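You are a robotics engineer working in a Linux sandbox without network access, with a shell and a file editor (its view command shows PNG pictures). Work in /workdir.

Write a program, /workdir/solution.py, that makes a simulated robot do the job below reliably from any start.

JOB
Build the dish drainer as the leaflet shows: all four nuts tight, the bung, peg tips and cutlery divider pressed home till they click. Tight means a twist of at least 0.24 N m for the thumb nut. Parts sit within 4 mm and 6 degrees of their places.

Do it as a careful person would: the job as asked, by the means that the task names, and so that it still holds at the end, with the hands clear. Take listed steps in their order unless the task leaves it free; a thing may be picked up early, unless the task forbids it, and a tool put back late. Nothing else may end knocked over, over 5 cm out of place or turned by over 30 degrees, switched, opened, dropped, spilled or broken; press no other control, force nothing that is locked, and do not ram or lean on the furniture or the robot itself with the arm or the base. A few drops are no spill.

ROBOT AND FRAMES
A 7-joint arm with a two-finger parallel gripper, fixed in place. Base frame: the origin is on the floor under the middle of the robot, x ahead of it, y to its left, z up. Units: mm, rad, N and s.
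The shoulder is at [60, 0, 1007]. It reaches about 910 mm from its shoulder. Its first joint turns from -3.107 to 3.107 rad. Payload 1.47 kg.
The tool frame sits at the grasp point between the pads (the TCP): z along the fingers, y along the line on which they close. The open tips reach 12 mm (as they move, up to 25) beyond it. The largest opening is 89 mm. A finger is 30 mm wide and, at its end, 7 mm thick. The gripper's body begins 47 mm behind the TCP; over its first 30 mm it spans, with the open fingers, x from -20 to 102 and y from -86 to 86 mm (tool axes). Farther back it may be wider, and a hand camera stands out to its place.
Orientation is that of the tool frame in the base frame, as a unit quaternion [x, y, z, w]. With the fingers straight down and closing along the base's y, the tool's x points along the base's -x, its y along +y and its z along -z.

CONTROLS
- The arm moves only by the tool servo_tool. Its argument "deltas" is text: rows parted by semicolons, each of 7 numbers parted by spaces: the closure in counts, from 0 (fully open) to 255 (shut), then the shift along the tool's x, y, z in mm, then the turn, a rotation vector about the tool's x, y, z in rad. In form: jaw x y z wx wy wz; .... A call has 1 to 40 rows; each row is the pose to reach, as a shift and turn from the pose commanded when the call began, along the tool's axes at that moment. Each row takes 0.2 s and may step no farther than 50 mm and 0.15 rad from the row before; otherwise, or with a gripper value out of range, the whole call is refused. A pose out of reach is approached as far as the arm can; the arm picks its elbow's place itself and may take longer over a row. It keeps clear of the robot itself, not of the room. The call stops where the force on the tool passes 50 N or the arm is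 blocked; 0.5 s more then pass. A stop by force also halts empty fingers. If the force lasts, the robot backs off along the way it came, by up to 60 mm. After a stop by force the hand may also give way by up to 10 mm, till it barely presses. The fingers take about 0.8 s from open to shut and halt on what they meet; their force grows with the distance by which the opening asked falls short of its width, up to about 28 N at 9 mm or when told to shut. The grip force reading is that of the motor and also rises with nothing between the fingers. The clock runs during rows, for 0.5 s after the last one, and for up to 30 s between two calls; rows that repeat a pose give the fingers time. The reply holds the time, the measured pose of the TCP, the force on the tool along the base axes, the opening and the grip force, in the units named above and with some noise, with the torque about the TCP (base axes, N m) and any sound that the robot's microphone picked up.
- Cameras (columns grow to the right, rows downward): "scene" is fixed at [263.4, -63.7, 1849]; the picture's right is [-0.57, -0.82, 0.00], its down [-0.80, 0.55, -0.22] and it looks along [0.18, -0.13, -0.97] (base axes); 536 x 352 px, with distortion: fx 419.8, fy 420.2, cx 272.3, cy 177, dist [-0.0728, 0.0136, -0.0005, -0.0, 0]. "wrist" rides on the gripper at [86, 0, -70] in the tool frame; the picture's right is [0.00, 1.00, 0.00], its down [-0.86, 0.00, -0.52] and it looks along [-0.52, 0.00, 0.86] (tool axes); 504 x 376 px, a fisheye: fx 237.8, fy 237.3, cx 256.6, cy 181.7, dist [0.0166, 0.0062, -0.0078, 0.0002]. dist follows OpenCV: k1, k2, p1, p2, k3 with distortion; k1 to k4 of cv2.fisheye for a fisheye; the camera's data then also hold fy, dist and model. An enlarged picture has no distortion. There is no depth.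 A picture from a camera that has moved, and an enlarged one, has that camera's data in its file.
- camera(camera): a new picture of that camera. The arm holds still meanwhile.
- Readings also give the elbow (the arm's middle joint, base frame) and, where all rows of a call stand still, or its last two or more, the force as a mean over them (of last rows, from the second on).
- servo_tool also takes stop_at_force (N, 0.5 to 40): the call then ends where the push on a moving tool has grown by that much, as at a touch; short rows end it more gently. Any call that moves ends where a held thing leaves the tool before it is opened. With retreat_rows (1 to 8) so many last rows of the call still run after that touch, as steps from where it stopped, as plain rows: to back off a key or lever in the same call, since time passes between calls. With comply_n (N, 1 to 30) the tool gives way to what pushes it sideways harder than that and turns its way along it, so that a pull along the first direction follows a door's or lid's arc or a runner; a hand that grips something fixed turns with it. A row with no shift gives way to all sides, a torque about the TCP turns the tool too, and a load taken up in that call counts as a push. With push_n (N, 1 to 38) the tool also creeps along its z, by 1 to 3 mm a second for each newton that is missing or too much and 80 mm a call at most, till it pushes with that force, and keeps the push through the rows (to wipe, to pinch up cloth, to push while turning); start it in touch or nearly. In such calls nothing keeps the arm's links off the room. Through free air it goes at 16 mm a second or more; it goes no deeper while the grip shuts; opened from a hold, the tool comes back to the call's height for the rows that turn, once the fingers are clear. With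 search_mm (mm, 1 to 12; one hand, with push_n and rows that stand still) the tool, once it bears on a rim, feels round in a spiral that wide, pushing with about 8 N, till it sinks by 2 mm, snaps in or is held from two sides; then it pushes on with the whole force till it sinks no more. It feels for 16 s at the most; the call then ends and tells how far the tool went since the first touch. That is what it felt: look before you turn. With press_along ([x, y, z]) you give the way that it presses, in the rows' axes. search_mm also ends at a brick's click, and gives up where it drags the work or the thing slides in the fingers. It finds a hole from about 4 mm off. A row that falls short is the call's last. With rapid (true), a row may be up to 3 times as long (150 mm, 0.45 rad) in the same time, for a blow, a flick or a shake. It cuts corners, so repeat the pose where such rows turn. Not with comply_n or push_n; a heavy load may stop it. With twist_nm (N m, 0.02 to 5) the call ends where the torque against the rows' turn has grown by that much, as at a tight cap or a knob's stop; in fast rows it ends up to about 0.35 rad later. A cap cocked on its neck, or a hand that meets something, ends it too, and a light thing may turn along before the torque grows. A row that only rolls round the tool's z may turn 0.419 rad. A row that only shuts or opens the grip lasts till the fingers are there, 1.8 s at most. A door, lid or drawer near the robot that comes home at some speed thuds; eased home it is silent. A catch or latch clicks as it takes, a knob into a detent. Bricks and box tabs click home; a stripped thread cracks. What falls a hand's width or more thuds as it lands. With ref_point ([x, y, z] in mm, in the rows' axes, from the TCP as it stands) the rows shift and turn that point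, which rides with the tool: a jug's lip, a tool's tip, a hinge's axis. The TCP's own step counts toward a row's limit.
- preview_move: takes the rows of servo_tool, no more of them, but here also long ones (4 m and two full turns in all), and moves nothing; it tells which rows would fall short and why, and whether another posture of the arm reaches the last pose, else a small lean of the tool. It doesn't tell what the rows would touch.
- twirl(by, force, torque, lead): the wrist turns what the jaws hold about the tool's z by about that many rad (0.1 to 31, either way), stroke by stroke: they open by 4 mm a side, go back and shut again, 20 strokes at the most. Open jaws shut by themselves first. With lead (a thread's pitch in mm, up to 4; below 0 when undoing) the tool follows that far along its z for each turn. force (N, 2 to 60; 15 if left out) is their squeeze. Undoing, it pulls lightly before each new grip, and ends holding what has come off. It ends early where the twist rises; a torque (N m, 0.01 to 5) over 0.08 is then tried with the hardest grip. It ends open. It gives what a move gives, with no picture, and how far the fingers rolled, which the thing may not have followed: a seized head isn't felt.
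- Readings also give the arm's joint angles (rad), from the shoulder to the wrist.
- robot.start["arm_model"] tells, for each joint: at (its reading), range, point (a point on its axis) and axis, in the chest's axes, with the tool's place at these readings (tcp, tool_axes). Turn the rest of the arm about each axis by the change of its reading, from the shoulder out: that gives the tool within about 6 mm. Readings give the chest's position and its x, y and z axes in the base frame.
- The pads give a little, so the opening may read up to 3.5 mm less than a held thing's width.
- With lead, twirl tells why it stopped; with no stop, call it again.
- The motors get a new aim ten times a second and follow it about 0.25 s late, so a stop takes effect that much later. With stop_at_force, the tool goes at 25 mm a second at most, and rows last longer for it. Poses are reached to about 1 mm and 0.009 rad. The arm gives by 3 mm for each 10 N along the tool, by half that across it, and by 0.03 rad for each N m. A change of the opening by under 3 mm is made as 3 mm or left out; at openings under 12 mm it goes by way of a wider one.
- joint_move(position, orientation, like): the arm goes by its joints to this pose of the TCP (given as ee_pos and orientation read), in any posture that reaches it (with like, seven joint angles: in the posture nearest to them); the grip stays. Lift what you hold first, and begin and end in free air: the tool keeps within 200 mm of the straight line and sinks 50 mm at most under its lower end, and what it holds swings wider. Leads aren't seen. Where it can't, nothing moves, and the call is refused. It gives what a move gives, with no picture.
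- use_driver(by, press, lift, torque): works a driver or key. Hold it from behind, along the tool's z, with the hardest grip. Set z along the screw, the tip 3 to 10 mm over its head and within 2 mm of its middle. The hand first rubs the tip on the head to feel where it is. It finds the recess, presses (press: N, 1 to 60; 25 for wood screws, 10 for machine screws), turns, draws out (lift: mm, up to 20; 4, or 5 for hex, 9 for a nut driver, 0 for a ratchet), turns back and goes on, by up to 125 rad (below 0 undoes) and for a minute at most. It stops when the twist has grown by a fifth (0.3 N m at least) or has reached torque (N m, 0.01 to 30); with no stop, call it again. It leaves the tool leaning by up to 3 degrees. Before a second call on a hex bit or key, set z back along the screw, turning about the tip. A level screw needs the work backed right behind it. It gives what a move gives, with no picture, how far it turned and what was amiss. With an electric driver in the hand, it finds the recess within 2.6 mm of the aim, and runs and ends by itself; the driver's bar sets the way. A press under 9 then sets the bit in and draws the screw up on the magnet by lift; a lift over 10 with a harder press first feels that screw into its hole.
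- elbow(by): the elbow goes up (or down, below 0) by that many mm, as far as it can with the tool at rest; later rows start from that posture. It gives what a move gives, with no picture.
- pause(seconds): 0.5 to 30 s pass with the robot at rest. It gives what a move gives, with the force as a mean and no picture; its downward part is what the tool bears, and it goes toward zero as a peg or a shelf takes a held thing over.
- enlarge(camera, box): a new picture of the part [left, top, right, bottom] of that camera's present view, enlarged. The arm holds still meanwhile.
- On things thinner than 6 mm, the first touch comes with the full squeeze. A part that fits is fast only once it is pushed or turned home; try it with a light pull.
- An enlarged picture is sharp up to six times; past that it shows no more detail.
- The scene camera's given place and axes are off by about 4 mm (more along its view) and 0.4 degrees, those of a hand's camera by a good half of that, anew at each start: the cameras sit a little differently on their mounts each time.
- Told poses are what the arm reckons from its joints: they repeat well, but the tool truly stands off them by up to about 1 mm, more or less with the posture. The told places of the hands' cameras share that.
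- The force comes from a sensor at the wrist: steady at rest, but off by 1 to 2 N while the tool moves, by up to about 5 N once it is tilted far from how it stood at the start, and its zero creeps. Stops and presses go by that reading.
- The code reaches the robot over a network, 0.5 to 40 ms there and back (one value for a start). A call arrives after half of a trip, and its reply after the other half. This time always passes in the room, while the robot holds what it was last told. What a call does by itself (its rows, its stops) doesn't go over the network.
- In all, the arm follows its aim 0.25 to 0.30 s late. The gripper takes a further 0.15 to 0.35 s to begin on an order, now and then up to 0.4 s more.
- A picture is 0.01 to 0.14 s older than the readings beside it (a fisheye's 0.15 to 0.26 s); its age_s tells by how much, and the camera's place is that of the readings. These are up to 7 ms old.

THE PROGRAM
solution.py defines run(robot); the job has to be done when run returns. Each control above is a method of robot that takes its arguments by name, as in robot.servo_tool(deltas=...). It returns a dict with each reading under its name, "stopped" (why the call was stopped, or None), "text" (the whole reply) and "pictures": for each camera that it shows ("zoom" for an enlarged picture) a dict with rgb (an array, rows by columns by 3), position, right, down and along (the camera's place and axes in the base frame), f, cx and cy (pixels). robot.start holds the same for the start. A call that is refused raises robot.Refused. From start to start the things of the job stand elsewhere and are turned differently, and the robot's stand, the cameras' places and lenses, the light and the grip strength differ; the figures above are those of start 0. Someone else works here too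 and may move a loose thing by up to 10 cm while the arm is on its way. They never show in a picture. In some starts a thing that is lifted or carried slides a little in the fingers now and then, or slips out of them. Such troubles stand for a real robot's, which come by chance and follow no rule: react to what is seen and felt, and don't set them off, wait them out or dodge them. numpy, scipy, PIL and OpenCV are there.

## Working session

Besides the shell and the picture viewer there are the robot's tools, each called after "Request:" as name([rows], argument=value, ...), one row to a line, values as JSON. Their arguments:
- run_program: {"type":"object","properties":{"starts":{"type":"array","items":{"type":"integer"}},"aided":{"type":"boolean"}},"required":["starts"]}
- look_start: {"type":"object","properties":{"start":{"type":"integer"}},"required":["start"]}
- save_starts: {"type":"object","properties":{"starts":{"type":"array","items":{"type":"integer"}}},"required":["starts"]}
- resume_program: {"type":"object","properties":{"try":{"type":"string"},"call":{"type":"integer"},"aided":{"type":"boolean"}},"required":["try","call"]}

Start 0 reads:
t: 0.0
ee_pos: [207.5, -387.5, 1029.9]
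orientation: [-0.001, 1.0, 0.0, 0.0]
force: [0.0, 0.0, 0.0]
torque: [0.0, 0.0, 0.0]
grip_width: 88.8
grasp_force: 0.1
joint angles: [-1.196, -0.215, -0.01, 2.087, -0.003, 1.269, 1.936]
elbow: [55.0, 9.9, 1304.0]
chest position: [-0.0, 0.1, 1006.9]
chest axes: [[1.0, -0.0002, 0.0], [0.0002, 1.0, 0.0], [0.0, 0.0, 1.0]]
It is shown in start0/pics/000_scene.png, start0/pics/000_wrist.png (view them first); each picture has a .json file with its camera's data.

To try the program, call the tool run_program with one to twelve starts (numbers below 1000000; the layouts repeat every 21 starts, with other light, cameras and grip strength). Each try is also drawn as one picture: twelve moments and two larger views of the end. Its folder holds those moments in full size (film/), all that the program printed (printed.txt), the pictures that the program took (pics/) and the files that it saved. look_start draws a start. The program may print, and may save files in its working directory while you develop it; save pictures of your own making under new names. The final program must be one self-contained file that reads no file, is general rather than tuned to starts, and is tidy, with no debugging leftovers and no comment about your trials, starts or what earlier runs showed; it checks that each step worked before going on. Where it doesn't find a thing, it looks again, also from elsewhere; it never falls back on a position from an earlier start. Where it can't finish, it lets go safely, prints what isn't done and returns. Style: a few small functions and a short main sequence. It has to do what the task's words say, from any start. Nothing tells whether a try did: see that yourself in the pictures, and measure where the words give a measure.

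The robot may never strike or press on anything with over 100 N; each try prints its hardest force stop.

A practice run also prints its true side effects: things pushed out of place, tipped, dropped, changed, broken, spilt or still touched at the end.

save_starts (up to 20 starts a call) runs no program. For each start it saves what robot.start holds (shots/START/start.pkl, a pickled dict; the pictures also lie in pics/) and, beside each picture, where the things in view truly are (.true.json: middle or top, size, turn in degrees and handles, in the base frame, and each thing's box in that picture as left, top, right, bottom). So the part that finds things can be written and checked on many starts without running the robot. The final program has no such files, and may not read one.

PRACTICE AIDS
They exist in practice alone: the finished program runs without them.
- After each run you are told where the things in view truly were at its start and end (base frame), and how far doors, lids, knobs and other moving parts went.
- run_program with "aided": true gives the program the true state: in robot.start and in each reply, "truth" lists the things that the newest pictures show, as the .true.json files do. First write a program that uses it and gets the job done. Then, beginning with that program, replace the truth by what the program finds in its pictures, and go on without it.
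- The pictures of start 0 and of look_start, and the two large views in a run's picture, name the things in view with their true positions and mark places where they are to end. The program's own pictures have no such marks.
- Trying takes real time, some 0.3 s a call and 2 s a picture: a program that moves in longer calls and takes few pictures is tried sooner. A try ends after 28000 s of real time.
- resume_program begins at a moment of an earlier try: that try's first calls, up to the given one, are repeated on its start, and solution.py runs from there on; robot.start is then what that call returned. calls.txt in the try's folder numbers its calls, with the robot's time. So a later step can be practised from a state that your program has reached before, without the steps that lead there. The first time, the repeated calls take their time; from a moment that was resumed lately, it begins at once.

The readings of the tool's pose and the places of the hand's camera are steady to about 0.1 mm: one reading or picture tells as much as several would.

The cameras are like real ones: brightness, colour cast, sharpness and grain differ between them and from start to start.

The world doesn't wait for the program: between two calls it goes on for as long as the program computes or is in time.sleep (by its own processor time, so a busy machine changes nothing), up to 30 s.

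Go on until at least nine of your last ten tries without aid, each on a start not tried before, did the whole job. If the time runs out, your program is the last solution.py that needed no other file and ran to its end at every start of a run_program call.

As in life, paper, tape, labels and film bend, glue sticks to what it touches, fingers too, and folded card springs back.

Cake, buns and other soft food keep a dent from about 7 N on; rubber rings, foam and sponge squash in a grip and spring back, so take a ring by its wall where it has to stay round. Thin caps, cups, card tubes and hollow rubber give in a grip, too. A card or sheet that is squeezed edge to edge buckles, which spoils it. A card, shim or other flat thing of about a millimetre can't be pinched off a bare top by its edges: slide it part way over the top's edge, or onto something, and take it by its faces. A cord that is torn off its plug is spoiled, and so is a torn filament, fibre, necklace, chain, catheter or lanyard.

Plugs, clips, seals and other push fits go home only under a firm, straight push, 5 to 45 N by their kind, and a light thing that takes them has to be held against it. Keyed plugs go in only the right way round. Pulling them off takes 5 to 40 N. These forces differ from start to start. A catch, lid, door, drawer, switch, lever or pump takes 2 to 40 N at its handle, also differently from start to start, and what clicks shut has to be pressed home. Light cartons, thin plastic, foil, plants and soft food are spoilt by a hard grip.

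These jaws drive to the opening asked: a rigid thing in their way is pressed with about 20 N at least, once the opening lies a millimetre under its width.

```bash
cd /workdir; ls -laR . | head -50; cat start0/pics/*.json; nproc; free -g; python3 -c "import cv2, scipy, numpy; print(cv2.__version__, scipy.__version__, numpy.__version__)"; python3 --version; pip list 2>/dev/null
```

```text
.:
total 16
drwxr-xr-x  4 agent agent 4096 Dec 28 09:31 .
drwxr-xr-x 22 root  root  4096 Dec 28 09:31 ..
drwxr-xr-x  2 agent agent 4096 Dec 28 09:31 pics
drwxr-xr-x  3 agent agent 4096 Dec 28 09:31 start0

./pics:
total 8
drwxr-xr-x 2 agent agent 4096 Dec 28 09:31 .
drwxr-xr-x 4 agent agent 4096 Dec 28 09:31 ..

./start0:
total 12
drwxr-xr-x 3 agent agent 4096 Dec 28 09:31 .
drwxr-xr-x 4 agent agent 4096 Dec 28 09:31 ..
drwxr-xr-x 2 agent agent 4096 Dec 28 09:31 pics

./start0/pics:
total 564
drwxr-xr-x 2 agent agent   4096 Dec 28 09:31 .
drwxr-xr-x 3 agent agent   4096 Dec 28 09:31 ..
-rw-r--r-- 1 agent agent    274 Jan  1  1970 000_scene.json
-rw-r--r-- 1 agent agent 300542 Jan  1  1970 000_scene.png
-rw-r--r-- 1 agent agent    270 Jan  1  1970 000_wrist.json
-rw-r--r-- 1 agent agent 256182 Jan  1  1970 000_wrist.png
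{"position": [263.4, -63.7, 1849.0], "right": [-0.5675, -0.8234, 0.0], "down": [-0.8026, 0.5532, -0.2232], "along": [0.1838, -0.1267, -0.9748], "f": 419.8, "cx": 272.3, "cy": 177.0, "fy": 420.2, "dist": [-0.0728, 0.0136, -0.0005, -0.0, 0], "model": "radial", "age_s": 0.032}{"position": [122.3, -386.5, 1099.1], "right": [-0.0013, 1.0, -0.0004], "down": [0.8566, 0.0014, 0.5161], "along": [0.5161, 0.0003, -0.8566], "f": 237.8, "cx": 256.6, "cy": 181.7, "fy": 237.3, "dist": [0.0166, 0.0062, -0.0078, 0.0002], "model": "fisheye", "age_s": 0.18}2
               total        used        free      shared  buff/cache   available
Mem:               3           0           3           0           0           3
Swap:              0           0           0
4.12.0 1.16.1 2.3.5
Python 3.13.15
```

View /workdir/start0/pics/000_scene.png

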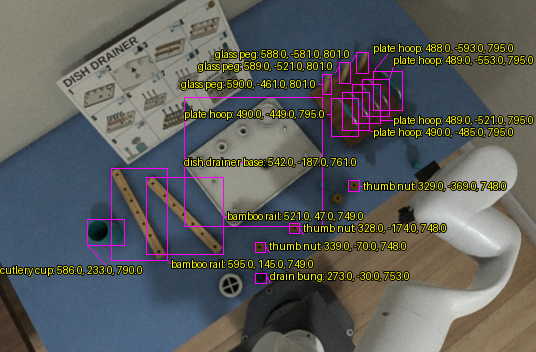

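View /workdir/start0/pics/000_wrist.png

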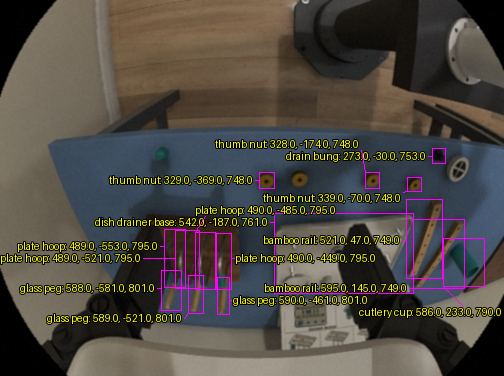

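Request:
save_starts(starts=[0,1,2,3,4,5,6,7,8,9,10,11,12,13,14,15,16,17,18,19])

```text
shots/0: start.pkl, pics/000_scene.true.json, pics/000_wrist.true.json
shots/1: start.pkl, pics/000_scene.true.json, pics/000_wrist.true.json
shots/2: start.pkl, pics/000_scene.true.json, pics/000_wrist.true.json
shots/3: start.pkl, pics/000_scene.true.json, pics/000_wrist.true.json
shots/4: start.pkl, pics/000_scene.true.json, pics/000_wrist.true.json
shots/5: start.pkl, pics/000_scene.true.json, pics/000_wrist.true.json
shots/6: start.pkl, pics/000_scene.true.json, pics/000_wrist.true.json
shots/7: start.pkl, pics/000_scene.true.json, pics/000_wrist.true.json
shots/8: start.pkl, pics/000_scene.true.json, pics/000_wrist.true.json
shots/9: start.pkl, pics/000_scene.true.json, pics/000_wrist.true.json
shots/10: start.pkl, pics/000_scene.true.json, pics/000_wrist.true.json
shots/11: start.pkl, pics/000_scene.true.json, pics/000_wrist.true.json
shots/12: start.pkl, pics/000_scene.true.json, pics/000_wrist.true.json
shots/13: start.pkl, pics/000_scene.true.json, pics/000_wrist.true.json
shots/14: start.pkl, pics/000_scene.true.json, pics/000_wrist.true.json
shots/15: start.pkl, pics/000_scene.true.json, pics/000_wrist.true.json
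shots/16: start.pkl, pics/000_scene.true.json, pics/000_wrist.true.json
shots/17: start.pkl, pics/000_scene.true.json, pics/000_wrist.true.json
shots/18: start.pkl, pics/000_scene.true.json, pics/000_wrist.true.json
shots/19: start.pkl, pics/000_scene.true.json, pics/000_wrist.true.json
```

Request:
look_start(start=1)

```text
t: 0.0
ee_pos: [417.2, 334.1, 1069.1]
orientation: [0.0, 1.0, 0.001, 0.001]
force: [0.0, 0.0, 0.0]
torque: [0.0, 0.0, 0.0]
grip_width: 88.8
grasp_force: 0.0
joint angles: [0.721, 0.031, 0.031, 1.712, -0.002, 1.396, -2.389]
elbow: [105.0, 41.8, 1298.0]
chest position: [-0.1, 0.0, 1006.9]
chest axes: [[1.0, 0.0, 0.0], [0.0, 1.0, 0.0], [0.0, 0.0, 1.0]]
pictures: runs/002_start1/pics/000_scene.png, runs/002_start1/pics/000_wrist.png
```

```bash
cd /workdir; ls -R shots/0 runs; cat shots/0/pics/000_scene.true.json; echo; cat shots/0/pics/000_wrist.true.json; python3 -c "
import pickle
d=pickle.load(open('shots/0/start.pkl','rb'))
for k,v in d.items():
    if k=='pictures':
        for c,p in v.items(): print(c,{a:(b.shape if a=='rgb' else b) for a,b in p.items()})
    else: print(k,v)
"
```

```text
runs:
002_start1

runs/002_start1:
pics

runs/002_start1/pics:
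000_scene.json
000_scene.png
000_wrist.json
000_wrist.png

shots/0:
pics
start.pkl

shots/0/pics:
000_scene.json
000_scene.png
000_scene.true.json
000_wrist.json
000_wrist.png
000_wrist.true.json
{"time_s": 0.0, "things": [{"name": "dish drainer base", "centre": [542.0, -187.0, 761.0], "size": [310.0, 230.0, 42.0], "yaw": -86.0, "tilt": 0, "foot_top_z": [740.0, 782.0], "box": [184, 97, 322, 226]}, {"name": "bamboo rail", "centre": [521.0, 47.0, 749.0], "size": [270.0, 24.0, 18.0], "yaw": 11.0, "tilt": 0, "foot_top_z": [740.0, 758.0], "box": [146, 177, 223, 254]}, {"name": "bamboo rail", "centre": [595.0, 145.0, 749.0], "size": [270.0, 24.0, 18.0], "yaw": 177.0, "tilt": 0, "foot_top_z": [740.0, 758.0], "box": [111, 168, 167, 260]}, {"name": "plate hoop", "centre": [490.0, -449.0, 795.0], "size": [12.0, 97.0, 101.0], "yaw": -91.0, "tilt": 3, "foot_top_z": [744.0, 845.0], "box": [331, 98, 358, 136]}, {"name": "plate hoop", "centre": [490.0, -485.0, 795.0], "size": [12.0, 97.0, 101.0], "yaw": -91.0, "tilt": 3, "foot_top_z": [744.0, 845.0], "box": [342, 92, 369, 130]}, {"name": "plate hoop", "centre": [489.0, -521.0, 795.0], "size": [12.0, 97.0, 101.0], "yaw": -91.0, "tilt": 3, "foot_top_z": [744.0, 845.0], "box": [352, 84, 380, 123]}, {"name": "plate hoop", "centre": [489.0, -553.0, 795.0], "size": [12.0, 97.0, 101.0], "yaw": -91.0, "tilt": 3, "foot_top_z": [744.0, 845.0], "box": [362, 79, 389, 116]}, {"name": "plate hoop", "centre": [488.0, -593.0, 795.0], "size": [12.0, 97.0, 101.0], "yaw": -91.0, "tilt": 3, "foot_top_z": [744.0, 845.0], "box": [373, 71, 402, 110]}, {"name": "glass peg", "centre": [590.0, -461.0, 801.0], "size": [14.0, 14.0, 115.0], "yaw": -91.0, "tilt": 0, "foot_top_z": [744.0, 859.0], "box": [322, 74, 331, 94]}, {"name": "glass peg", "centre": [589.0, -521.0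, 801.0], "size": [14.0, 14.0, 115.0], "yaw": -91.0, "tilt": 0, "foot_top_z": [744.0, 859.0], "box": [339, 62, 350, 83]}, {"name": "glass peg", "centre": [588.0, -581.0, 801.0], "size": [14.0, 14.0, 115.0], "yaw": -91.0, "tilt": 0, "foot_top_z": [744.0, 859.0], "box": [356, 52, 368, 73]}, {"name": "cutlery cup", "centre": [586.0, 233.0, 790.0], "size": [57.0, 57.0, 100.0], "yaw": -13.0, "tilt": 0, "foot_top_z": [740.0, 840.0], "box": [87, 219, 124, 245]}, {"name": "drain bung", "centre": [273.0, -30.0, 753.0], "size": [26.0, 26.0, 26.0], "yaw": 136.0, "tilt": 0, "foot_top_z": [740.0, 766.0], "box": [255, 273, 266, 283]}, {"name": "thumb nut", "centre": [339.0, -70.0, 748.0], "size": [26.0, 26.0, 16.0], "yaw": -116.0, "tilt": 0, "foot_top_z": [740.0, 756.0], "box": [255, 242, 265, 252]}, {"name": "thumb nut", "centre": [329.0, -369.0, 748.0], "size": [26.0, 26.0, 16.0], "yaw": -27.0, "tilt": 0, "foot_top_z": [740.0, 756.0], "box": [348, 180, 359, 191]}, {"name": "thumb nut", "centre": [328.0, -174.0, 748.0], "size": [26.0, 26.0, 16.0], "yaw": -103.0, "tilt": 0, "foot_top_z": [740.0, 756.0], "box": [289, 223, 299, 233]}]}
{"time_s": 0.0, "things": [{"name": "dish drainer base", "centre": [542.0, -187.0, 761.0], "size": [310.0, 230.0, 42.0], "yaw": -86.0, "tilt": 0, "foot_top_z": [740.0, 782.0], "box": [274, 213, 413, 293]}, {"name": "bamboo rail", "centre": [521.0, 47.0, 749.0], "size": [270.0, 24.0, 18.0], "yaw": 11.0, "tilt": 0, "foot_top_z": [740.0, 758.0], "box": [406, 199, 442, 278]}, {"name": "bamboo rail", "centre": [595.0, 145.0, 749.0], "size": [270.0, 24.0, 18.0], "yaw": 177.0, "tilt": 0, "foot_top_z": [740.0, 758.0], "box": [413, 219, 464, 288]}, {"name": "plate hoop", "centre": [490.0, -449.0, 795.0], "size": [12.0, 97.0, 101.0], "yaw": -91.0, "tilt": 3, "foot_top_z":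 [744.0, 845.0], "box": [216, 233, 231, 289]}, {"name": "plate hoop", "centre": [490.0, -485.0, 795.0], "size": [12.0, 97.0, 101.0], "yaw": -91.0, "tilt": 3, "foot_top_z": [744.0, 845.0], "box": [195, 232, 215, 289]}, {"name": "plate hoop", "centre": [489.0, -521.0, 795.0], "size": [12.0, 97.0, 101.0], "yaw": -91.0, "tilt": 3, "foot_top_z": [744.0, 845.0], "box": [175, 230, 199, 288]}, {"name": "plate hoop", "centre": [489.0, -553.0, 795.0], "size": [12.0, 97.0, 101.0], "yaw": -91.0, "tilt": 3, "foot_top_z": [744.0, 845.0], "box": [164, 229, 185, 287]}, {"name": "plate hoop", "centre": [488.0, -593.0, 795.0], "size": [12.0, 97.0, 101.0], "yaw": -91.0, "tilt": 3, "foot_top_z": [744.0, 845.0]}, {"name": "glass peg", "centre": [590.0, -461.0, 801.0], "size": [14.0, 14.0, 115.0], "yaw": -91.0, "tilt": 0, "foot_top_z": [744.0, 859.0], "box": [217, 277, 229, 314]}, {"name": "glass peg", "centre": [589.0, -521.0, 801.0], "size": [14.0, 14.0, 115.0], "yaw": -91.0, "tilt": 0, "foot_top_z": [744.0, 859.0], "box": [188, 275, 203, 313]}, {"name": "glass peg", "centre": [588.0, -581.0, 801.0], "size": [14.0, 14.0, 115.0], "yaw": -91.0, "tilt": 0, "foot_top_z": [744.0, 859.0], "box": [161, 270, 181, 310]}, {"name": "cutlery cup", "centre": [586.0, 233.0, 790.0], "size": [57.0, 57.0, 100.0], "yaw": -13.0, "tilt": 0, "foot_top_z": [740.0, 840.0], "box": [443, 238, 484, 286]}, {"name": "drain bung", "centre": [273.0, -30.0, 753.0], "size": [26.0, 26.0, 26.0], "yaw": 136.0, "tilt": 0, "foot_top_z": [740.0, 766.0], "box": [432, 148, 445, 163]}, {"name": "thumb nut", "centre": [339.0, -70.0, 748.0], "size": [26.0, 26.0, 16.0], "yaw": -116.0, "tilt": 0, "foot_top_z": [740.0, 756.0], "box": [407, 177, 421, 191]}, {"name": "thumb nut", "centre": [329.0, -369.0, 748.0], "size": [26.0, 26.0, 16.0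], "yaw": -27.0, "tilt": 0, "foot_top_z": [740.0, 756.0], "box": [259, 172, 274, 188]}, {"name": "thumb nut", "centre": [328.0, -174.0, 748.0], "size": [26.0, 26.0, 16.0], "yaw": -103.0, "tilt": 0, "foot_top_z": [740.0, 756.0], "box": [365, 172, 379, 188]}]}stopped None
text t: 0.0
ee_pos: [207.5, -387.5, 1029.9]
orientation: [-0.001, 1.0, 0.0, 0.0]
force: [0.0, 0.0, 0.0]
torque: [0.0, 0.0, 0.0]
grip_width: 88.8
grasp_force: 0.1
joint angles: [-1.196, -0.215, -0.01, 2.087, -0.003, 1.269, 1.936]
elbow: [55.0, 9.9, 1304.0]
chest position: [-0.0, 0.1, 1006.9]
chest axes: [[1.0, -0.0002, 0.0], [0.0002, 1.0, 0.0], [0.0, 0.0, 1.0]]
t 0.0
ee_pos [207.5, -387.5, 1029.9]
orientation [-0.001, 1.0, 0.0, 0.0]
force [0.0, 0.0, 0.0]
torque [0.0, 0.0, 0.0]
grip_width 88.8
grasp_force 0.1
joint angles [-1.196, -0.215, -0.01, 2.087, -0.003, 1.269, 1.936]
elbow [55.0, 9.9, 1304.0]
chest position [-0.0, 0.1, 1006.9]
chest axes [[1.0, -0.0002, 0.0], [0.0002, 1.0, 0.0], [0.0, 0.0, 1.0]]
scene {'position': array([ 263.4,  -63.7, 1849. ]), 'right': array([-0.5675, -0.8234,  0.    ]), 'down': array([-0.8026,  0.5532, -0.2232]), 'along': array([ 0.1838, -0.1267, -0.9748]), 'f': 419.8, 'cx': 272.3, 'cy': 177.0, 'fy': 420.2, 'dist': array([-0.0728,  0.0136, -0.0005, -0.    ,  0.    ]), 'model': 'radial', 'age_s': 0.032, 'rgb': (352, 536, 3)}
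wrist {'position': array([ 122.3, -386.5, 1099.1]), 'right': array([-1.3e-03,  1.0e+00, -4.0e-04]), 'down': array([0.8566, 0.0014, 0.5161]), 'along': array([ 5.161e-01,  3.000e-04, -8.566e-01]), 'f': 237.8, 'cx': 256.6, 'cy': 181.7, 'fy': 237.3, 'dist': array([ 0.0166,  0.0062, -0.0078,  0.0002]), 'model': 'fisheye', 'age_s': 0.18, 'rgb': (376, 504, 3)}
arm_model {'at': [-1.19468, -0.21555, -0.011, 2.08811, -0.00279, 1.26955, 1.93557], 'range': [[-3.05433, 3.05433], [-2.02458, 2.05949], [-3.05433, 3.05433], [-0.05236, 3.15905], [-3.05433, 3.05433], [-1.65806, 3.10669], [-3.05433, 3.05433]], 'point': [[60.0, 0.0, 0.0], [60.0, 0.0, 0.0], [37.0, 58.3, 286.2], [55.3, 10.4, 297.4], [180.4, -316.6, 269.6], [180.4, -316.6, 269.6], [207.6, -387.5, 172.6]], 'axis': [[0.0, 0.0, 1.0], [0.9301, 0.3673, 0.0], [-0.0785, 0.1989, 0.9769], [0.934, 0.3572, 0.0024], [0.3417, -0.8916, -0.2972], [0.9337, 0.358, -0.0003], [-0.0005, 0.0005, -1.0]], 'slides': [False, False, False, False, False, False, False], 'tcp': [207.5, -387.4, 22.8], 'tool_axes': [[-1.0, -0.0014, 0.0005], [-0.0014, 1.0, 0.0005], [-0.0005, 0.0005, -1.0]]}
```

View /workdir/runs/002_start1/pics/000_scene.png

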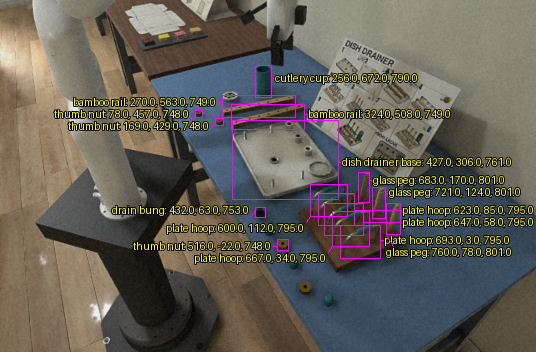

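```bash
cd /workdir; mkdir -p dev; cat > dev/mont.py <<'E'
import pickle, numpy as np, cv2
for cam in ['scene','wrist']:
  for g in range(3):
    ims=[]
    for s in range(g*9,min(20,g*9+9)):
        d=pickle.load(open(f'shots/{s}/start.pkl','rb'))
        im=d['pictures'][cam]['rgb'][:,:,::-1].copy()
        cv2.putText(im,str(s),(5,25),0,0.8,(0,255,255),2)
        ims.append(im)
    while len(ims)%3: ims.append(np.zeros_like(ims[0]))
    cv2.imwrite(f'dev/m_{cam}{g}.png',np.vstack([np.hstack(ims[i:i+3]) for i in range(0,len(ims),3)]))
for s in range(20):
    d=pickle.load(open(f'shots/{s}/start.pkl','rb'))
    p=d['pictures']['scene'];w=d['pictures']['wrist']
    print(s,d['ee_pos'],d['orientation'],p['position'],p['along'],p['f'],w['f'],p['rgb'].shape)
E
python3 dev/mont.py
```

```text
0 [207.5, -387.5, 1029.9] [-0.001, 1.0, 0.0, 0.0] [ 263.4  -63.7 1849. ] [ 0.1838 -0.1267 -0.9748] 419.8 237.8 (352, 536, 3)
1 [417.2, 334.1, 1069.1] [0.0, 1.0, 0.001, 0.001] [ 651.8 -560.8 1478.3] [-0.2025  0.7128 -0.6715] 372.6 237.8 (352, 536, 3)
2 [266.5, -356.3, 1009.6] [0.0, 1.0, 0.0, 0.0] [ 198.6   14.1 1891.2] [ 0.233  -0.1123 -0.966 ] 441.9 237.8 (352, 536, 3)
3 [201.5, 430.2, 1005.2] [0.0, 1.0, 0.0, 0.0] [ 328.2  -23.1 2213.8] [ 0.0577  0.2294 -0.9716] 404.8 237.8 (352, 536, 3)
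4 [400.8, 232.4, 1049.2] [0.0, 1.0, 0.001, 0.001] [ 292.  -254.4 2167.2] [ 0.0713  0.3348 -0.9396] 441.9 237.8 (352, 536, 3)
5 [388.2, 366.6, 1054.3] [0.0, 1.0, 0.0, 0.0] [ 480.9 -103.7 1871.3] [-0.0428  0.2598 -0.9647] 386.2 237.8 (352, 536, 3)
6 [319.8, 412.0, 997.5] [-0.001, 1.0, 0.0, 0.0] [ 533.9 -105.5 1802.6] [-0.0599  0.2818 -0.9576] 414.8 237.8 (352, 536, 3)
7 [387.5, 9.7, 1089.2] [-0.001, 1.0, 0.0, 0.0] [ 213.2  121.  1874.2] [ 0.2018  0.1762 -0.9634] 441.9 237.8 (352, 536, 3)
8 [114.0, -355.0, 1031.2] [0.0, 1.0, 0.0, 0.0] [ 151.  -316.5 1808. ] [ 0.1326 -0.0017 -0.9912] 313.1 237.8 (352, 536, 3)
9 [362.4, 28.2, 1086.8] [0.0, 1.0, 0.0, 0.001] [ 331.3   58.  1844.5] [ 0.1162  0.1365 -0.9838] 330.5 237.8 (352, 536, 3)
10 [466.5, -168.8, 1010.7] [-0.001, 1.0, 0.0, 0.0] [ 193.1 -403.2 1837.1] [ 0.1576  0.094  -0.983 ] 347.5 237.8 (352, 536, 3)
11 [140.3, -341.3, 999.5] [0.0, 1.0, 0.0, 0.0] [ 185.  -161.1 1922.1] [ 0.2026  0.0357 -0.9786] 392.9 237.8 (352, 536, 3)
12 [506.7, 26.3, 1028.8] [0.0, 1.0, -0.001, 0.0] [ 195.8  219.4 1954.3] [ 0.1349  0.1177 -0.9838] 394.9 237.8 (352, 536, 3)
13 [448.7, -114.3, 1052.3] [-0.001, 1.0, 0.0, 0.0] [  29.9  271.6 1912.5] [ 0.3077  0.0413 -0.9506] 391.3 237.8 (352, 536, 3)
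14 [453.8, 88.4, 1049.6] [0.0, 1.0, 0.0, 0.0] [ 356.9 -248.3 2229.2] [ 0.0339  0.3331 -0.9423] 441.9 237.8 (352, 536, 3)
15 [398.2, -342.7, 1013.7] [0.0, 1.0, 0.0, 0.0] [ 159.9  128.5 1901.3] [ 0.3003 -0.1324 -0.9446] 441.9 237.8 (352, 536, 3)
16 [455.8, 24.3, 1049.1] [0.0, 1.0, -0.001, 0.001] [ 260.9  232.6 1951.1] [ 0.0876  0.0845 -0.9926] 375.6 237.8 (352, 536, 3)
17 [493.1, -204.7, 979.6] [0.0, 1.0, 0.0, 0.0] [-192.   -61.7 2156.6] [ 0.3855 -0.1752 -0.9059] 441.9 237.8 (352, 536, 3)
18 [453.5, -279.4, 1036.5] [0.0, 1.0, 0.001, -0.001] [ 248.   164.1 1900.9] [ 0.1471 -0.0343 -0.9885] 371.5 237.8 (352, 536, 3)
19 [385.6, -351.3, 1019.9] [0.0, 1.0, 0.0, 0.0] [  94.1  652.2 1438.3] [ 0.4194 -0.6752 -0.6068] 351.9 237.8 (352, 536, 3)
```

View /workdir/dev/m_scene0.png

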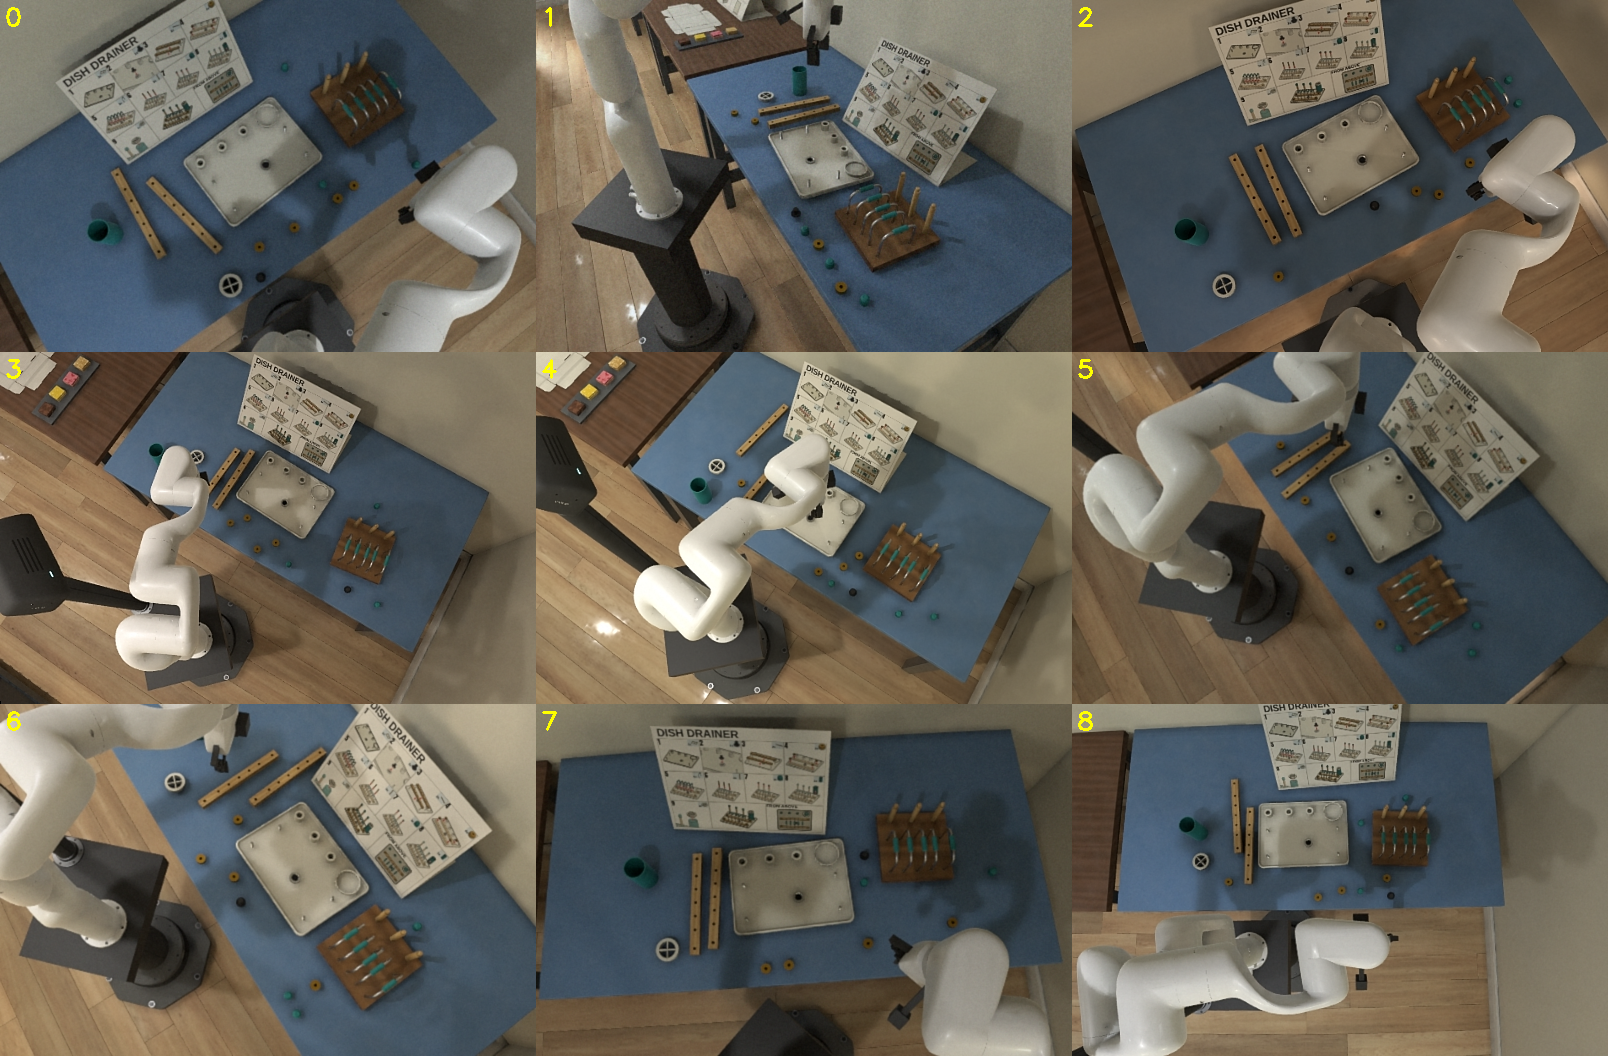

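View /workdir/dev/m_scene1.png

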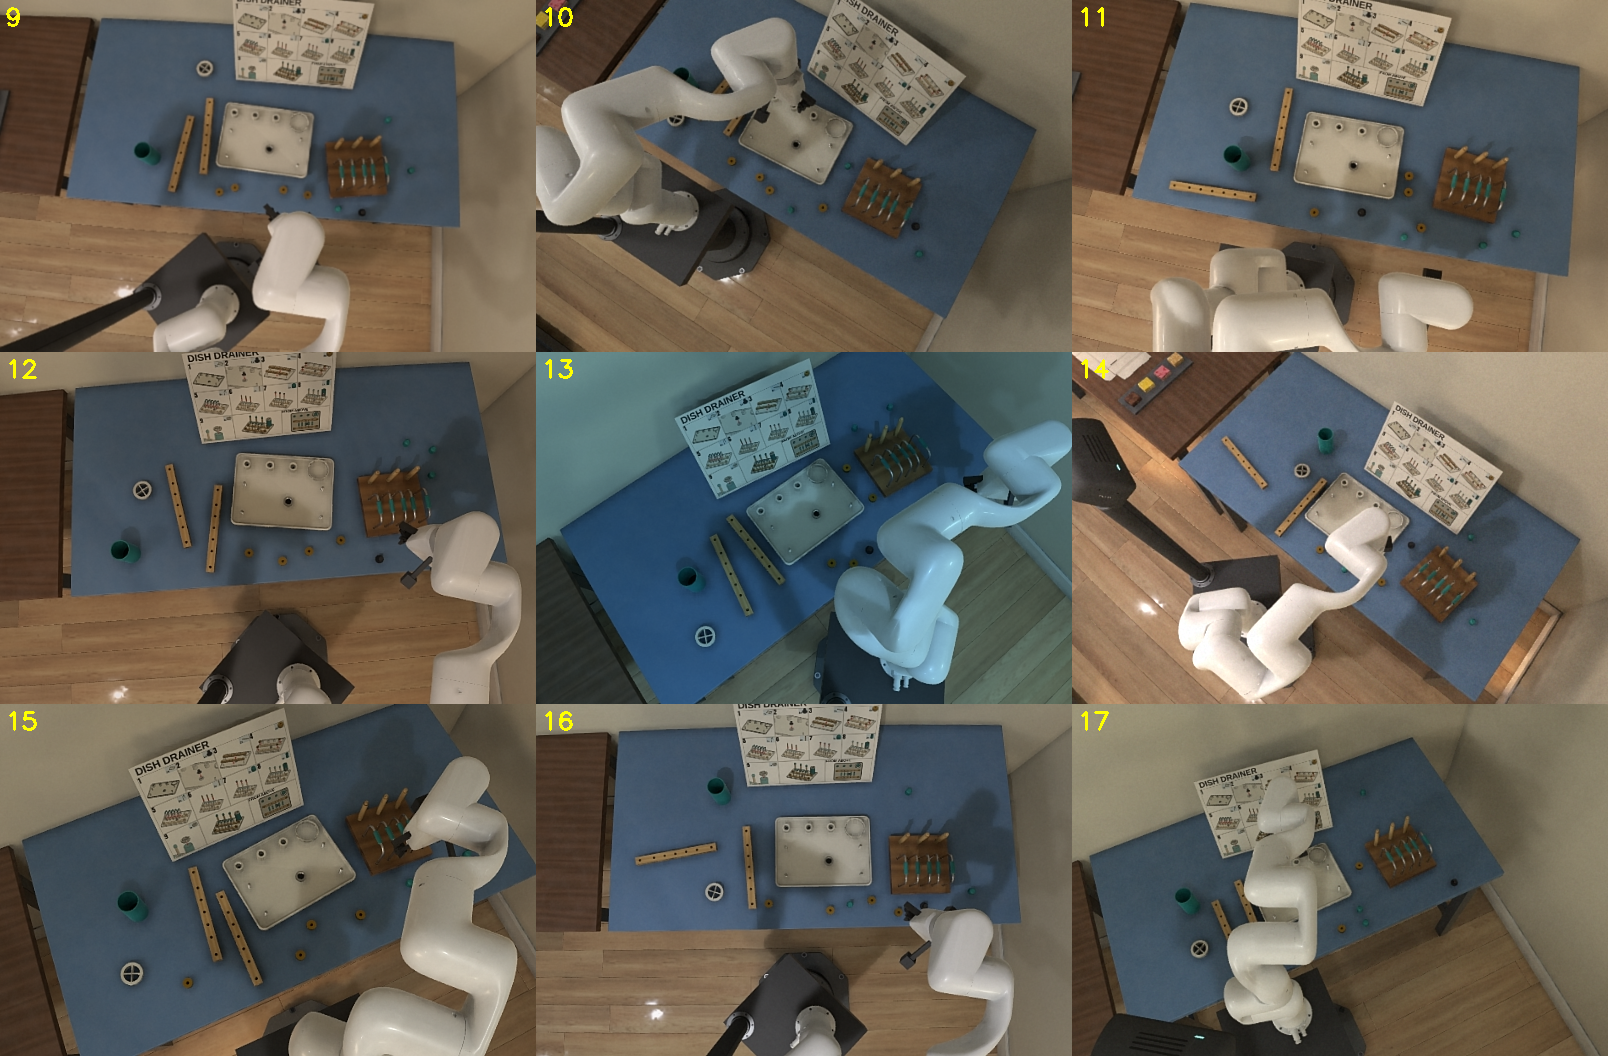

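```bash
cd /workdir; cat > solution.py <<'E'
import numpy as np, cv2
def run(robot):
    print(robot.start.keys())
    print(robot.start.get('truth'))
    for i,b in enumerate([[105,15,305,140],[110,20,210,90],[200,20,300,90],[110,70,210,135],[200,70,300,135],[185,130,325,235],[330,90,430,185],[70,140,200,270]]):
        r=robot.enlarge(camera='scene',box=b)
        z=r['pictures']['zoom']
        print({k:(v.shape if k=='rgb' else v) for k,v in z.items()})
        print(r['text'])
E
```

```text
(no output)
```

Request:
run_program(starts=[7], aided=true)

```text
start 7: the program ran to its end; ended at 0 s after 8 calls; force stops 0; side effects: none; picture: runs/003_start7/film.png
truly, at the start (base frame, mm): dish drainer base middle [414.0, 364.0, 761.0], turned -42.0 degrees; bamboo rail middle [262.0, 492.0, 749.0], turned 42.0 degrees; bamboo rail middle [217.0, 519.0, 749.0], turned 43.0 degrees; plate hoop middle [649.0, 217.0, 795.0], turned -47.0 degrees; plate hoop middle [674.0, 191.0, 795.0], turned -47.0 degrees; plate hoop middle [699.0, 165.0, 795.0], turned -47.0 degrees; plate hoop middle [721.0, 142.0, 795.0], turned -47.0 degrees; plate hoop middle [749.0, 113.0, 795.0], turned -47.0 degrees; glass peg middle [729.0, 279.0, 801.0], turned -47.0 degrees; glass peg middle [770.0, 235.0, 801.0], turned -47.0 degrees; glass peg middle [811.0, 192.0, 801.0], turned -47.0 degrees; cutlery cup middle [179.0, 670.0, 790.0], turned 63.0 degrees; drain bung middle [609.0, 270.0, 753.0], turned 49.0 degrees; thumb nut middle [213.0, 267.0, 748.0], turned 35.0 degrees; thumb nut middle [430.0, 113.0, 748.0], turned 34.0 degrees; thumb nut middle [257.0, 229.0, 748.0], turned 137.0 degrees
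truly, at the end (base frame, mm): dish drainer base middle [414.0, 364.0, 761.0], turned -42.0 degrees; bamboo rail middle [262.0, 492.0, 749.0], turned 42.0 degrees; bamboo rail middle [217.0, 519.0, 749.0], turned 43.0 degrees; plate hoop middle [649.0, 217.0, 795.0], turned -47.0 degrees; plate hoop middle [674.0, 191.0, 795.0], turned -47.0 degrees; plate hoop middle [699.0, 165.0, 795.0], turned -47.0 degrees; plate hoop middle [721.0, 142.0, 795.0], turned -47.0 degrees; plate hoop middle [749.0, 113.0, 795.0], turned -47.0 degrees; glass peg middle [729.0, 279.0, 801.0], turned -47.0 degrees; glass peg middle [770.0, 235.0, 801.0], turned -47.0 degrees; glass peg middle [811.0, 192.0, 801.0], turned -47.0 degrees; cutlery cup middle [179.0, 670.0, 790.0], turned 63.0 degrees; drain bung middle [609.0, 270.0, 753.0], turned 49.0 degrees; thumb nut middle [213.0, 267.0, 748.0], turned 35.0 degrees; thumb nut middle [430.0, 113.0, 748.0], turned 34.0 degrees; thumb nut middle [257.0, 229.0, 748.0], turned 137.0 degrees
 [26.0, 26.0, 16.0], 'yaw': 137.0, 'tilt': 0, 'foot_top_z': [740.0, 756.0]}]
{'position': array([ 213.2,  121. , 1874.2]), 'right': array([ 0.6578, -0.7532,  0.    ]), 'down': array([-0.7257, -0.6337, -0.2679]), 'along': array([ 0.2018,  0.1762, -0.9634]), 'f': 1163.2, 'cx': 449.0, 'cy': 441.2, 'age_s': 0.083, 'rgb': (351, 536, 3)}
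2.63 times; it has an f, cx and cy of its own
{'position': array([ 213.2,  121. , 1874.2]), 'right': array([ 0.6578, -0.7532,  0.    ]), 'down': array([-0.7257, -0.6337, -0.2679]), 'along': array([ 0.2018,  0.1762, -0.9634]), 'f': 2138.8, 'cx': 819.5, 'cy': 773.2, 'age_s': 0.057, 'rgb': (351, 536, 3)}
4.84 times; it has an f, cx and cy of its own
{'position': array([ 213.2,  121. , 1874.2]), 'right': array([ 0.6578, -0.7532,  0.    ]), 'down': array([-0.7257, -0.6337, -0.2679]), 'along': array([ 0.2018,  0.1762, -0.9634]), 'f': 2174.5, 'cx': 378.9, 'cy': 779.8, 'age_s': 0.097, 'rgb': (351, 536, 3)}
4.92 times; it has an f, cx and cy of its own
{'position': array([ 213.2,  121. , 1874.2]), 'right': array([ 0.6578, -0.7532,  0.    ]), 'down': array([-0.7257, -0.6337, -0.2679]), 'along': array([ 0.2018,  0.1762, -0.9634]), 'f': 2319.7, 'cx': 863.6, 'cy': 570.3, 'age_s': 0.06, 'rgb': (351, 536, 3)}
5.25 times; it has an f, cx and cy of its own
{'position': array([ 213.2,  121. , 1874.2]), 'right': array([ 0.6578, -0.7532,  0.    ]), 'down': array([-0.7257, -0.6337, -0.2679]), 'along': array([ 0.2018,  0.1762, -0.9634]), 'f': 2355.0, 'cx': 387.7, 'cy': 573.8, 'age_s': 0.034, 'rgb': (351, 536, 3)}
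5.33 times; it has an f, cx and cy of its own
{'position': array([ 213.2,  121. , 1874.2]), 'right': array([ 0.6578, -0.7532,  0.    ]), 'down': array([-0.7257, -0.6337, -0.2679]), 'along': array([ 0.2018,  0.1762, -0.9634]), 'f': 1472.4, 'cx': 326.0, 'cy': 157.0, 'age_s': 0.074, 'rgb': (351, 536, 3)}
3.33 times; it has an f, cx and cy of its own
{'position': array([ 213.2,  121. , 1874.2]), 'right': array([ 0.6578, -0.7532,  0.    ]), 'down': array([-0.7257, -0.6337, -0.2679]), 'along': array([ 0.2018,  0.1762, -0.9634]), 'f': 1615.5, 'cx': -129.4, 'cy': 321.4, 'age_s': 0.048, 'rgb': (351, 536, 3)}
3.66 times; it has an f, cx and cy of its own
{'position': array([ 213.2,  121. , 1874.2]), 'right': array([ 0.6578, -0.7532,  0.    ]), 'down': array([-0.7257, -0.6337, -0.2679]), 'along': array([ 0.2018,  0.1762, -0.9634]), 'f': 1173.0, 'cx': 637.7, 'cy': 99.4, 'age_s': 0.078, 'rgb': (351, 536, 3)}
2.65 times; it has an f, cx and cy of its own
```

```bash
cd /workdir; ls runs/003_start7 runs/003_start7/pics; cat runs/003_start7/calls.txt; head -c 600 runs/003_start7/printed.txt; cat > dev/tile.py <<'E'
import sys, cv2, numpy as np
out=sys.argv[1]; cols=int(sys.argv[2]); sc=float(sys.argv[3])
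ims=[]
for f in sys.argv[4:]:
    im=cv2.imread(f)
    im=cv2.resize(im,None,fx=sc,fy=sc,interpolation=cv2.INTER_CUBIC if sc>1 else cv2.INTER_AREA)
    cv2.putText(im,f.split('/')[-1][:-4],(3,14),0,0.45,(0,255,255),1)
    ims.append(im)
H=max(i.shape[0] for i in ims);W=max(i.shape[1] for i in ims)
ims=[np.pad(i,((0,H-i.shape[0]),(0,W-i.shape[1]),(0,0))) for i in ims]
while len(ims)%cols: ims.append(np.zeros_like(ims[0]))
cv2.imwrite(out,np.vstack([np.hstack(ims[i:i+cols]) for i in range(0,len(ims),cols)]))
E
python3 dev/tile.py dev/t.png 2 1.7 runs/003_start7/pics/00[2-5]_zoom.png; python3 dev/tile.py dev/t2.png 2 1.7 runs/003_start7/pics/00[1678]_zoom.png
```

```text
runs/003_start7:
calls.txt
film
film.png
pics
printed.txt
solution.py

runs/003_start7/pics:
000_scene.json
000_scene.png
000_wrist.json
000_wrist.png
001_zoom.json
001_zoom.png
002_zoom.json
002_zoom.png
003_zoom.json
003_zoom.png
004_zoom.json
004_zoom.png
005_zoom.json
005_zoom.png
006_zoom.json
006_zoom.png
007_zoom.json
007_zoom.png
008_zoom.json
008_zoom.png
1 0.0 s enlarge
2 0.1 s enlarge
3 0.1 s enlarge
4 0.1 s enlarge
5 0.2 s enlarge
6 0.2 s enlarge
7 0.3 s enlarge
8 0.3 s enlarge
dict_keys(['stopped', 'text', 't', 'ee_pos', 'orientation', 'force', 'torque', 'grip_width', 'grasp_force', 'joint angles', 'elbow', 'chest position', 'chest axes', 'truth', 'pictures', 'arm_model'])
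[{'name': 'dish drainer base', 'centre': [414.0, 364.0, 761.0], 'size': [310.0, 230.0, 42.0], 'yaw': -42.0, 'tilt': 0, 'foot_top_z': [740.0, 782.0]}, {'name': 'bamboo rail', 'centre': [262.0, 492.0, 749.0], 'size': [270.0, 24.0, 18.0], 'yaw': 42.0, 'tilt': 0, 'foot_top_z': [740.0, 758.0]}, {'name': 'bamboo rail', 'centre': [217.0, 519.0, 749.0], 'size': [270.0, 24.0, 18.0], 'yaw': 43.0, 'tilt': 0,
```

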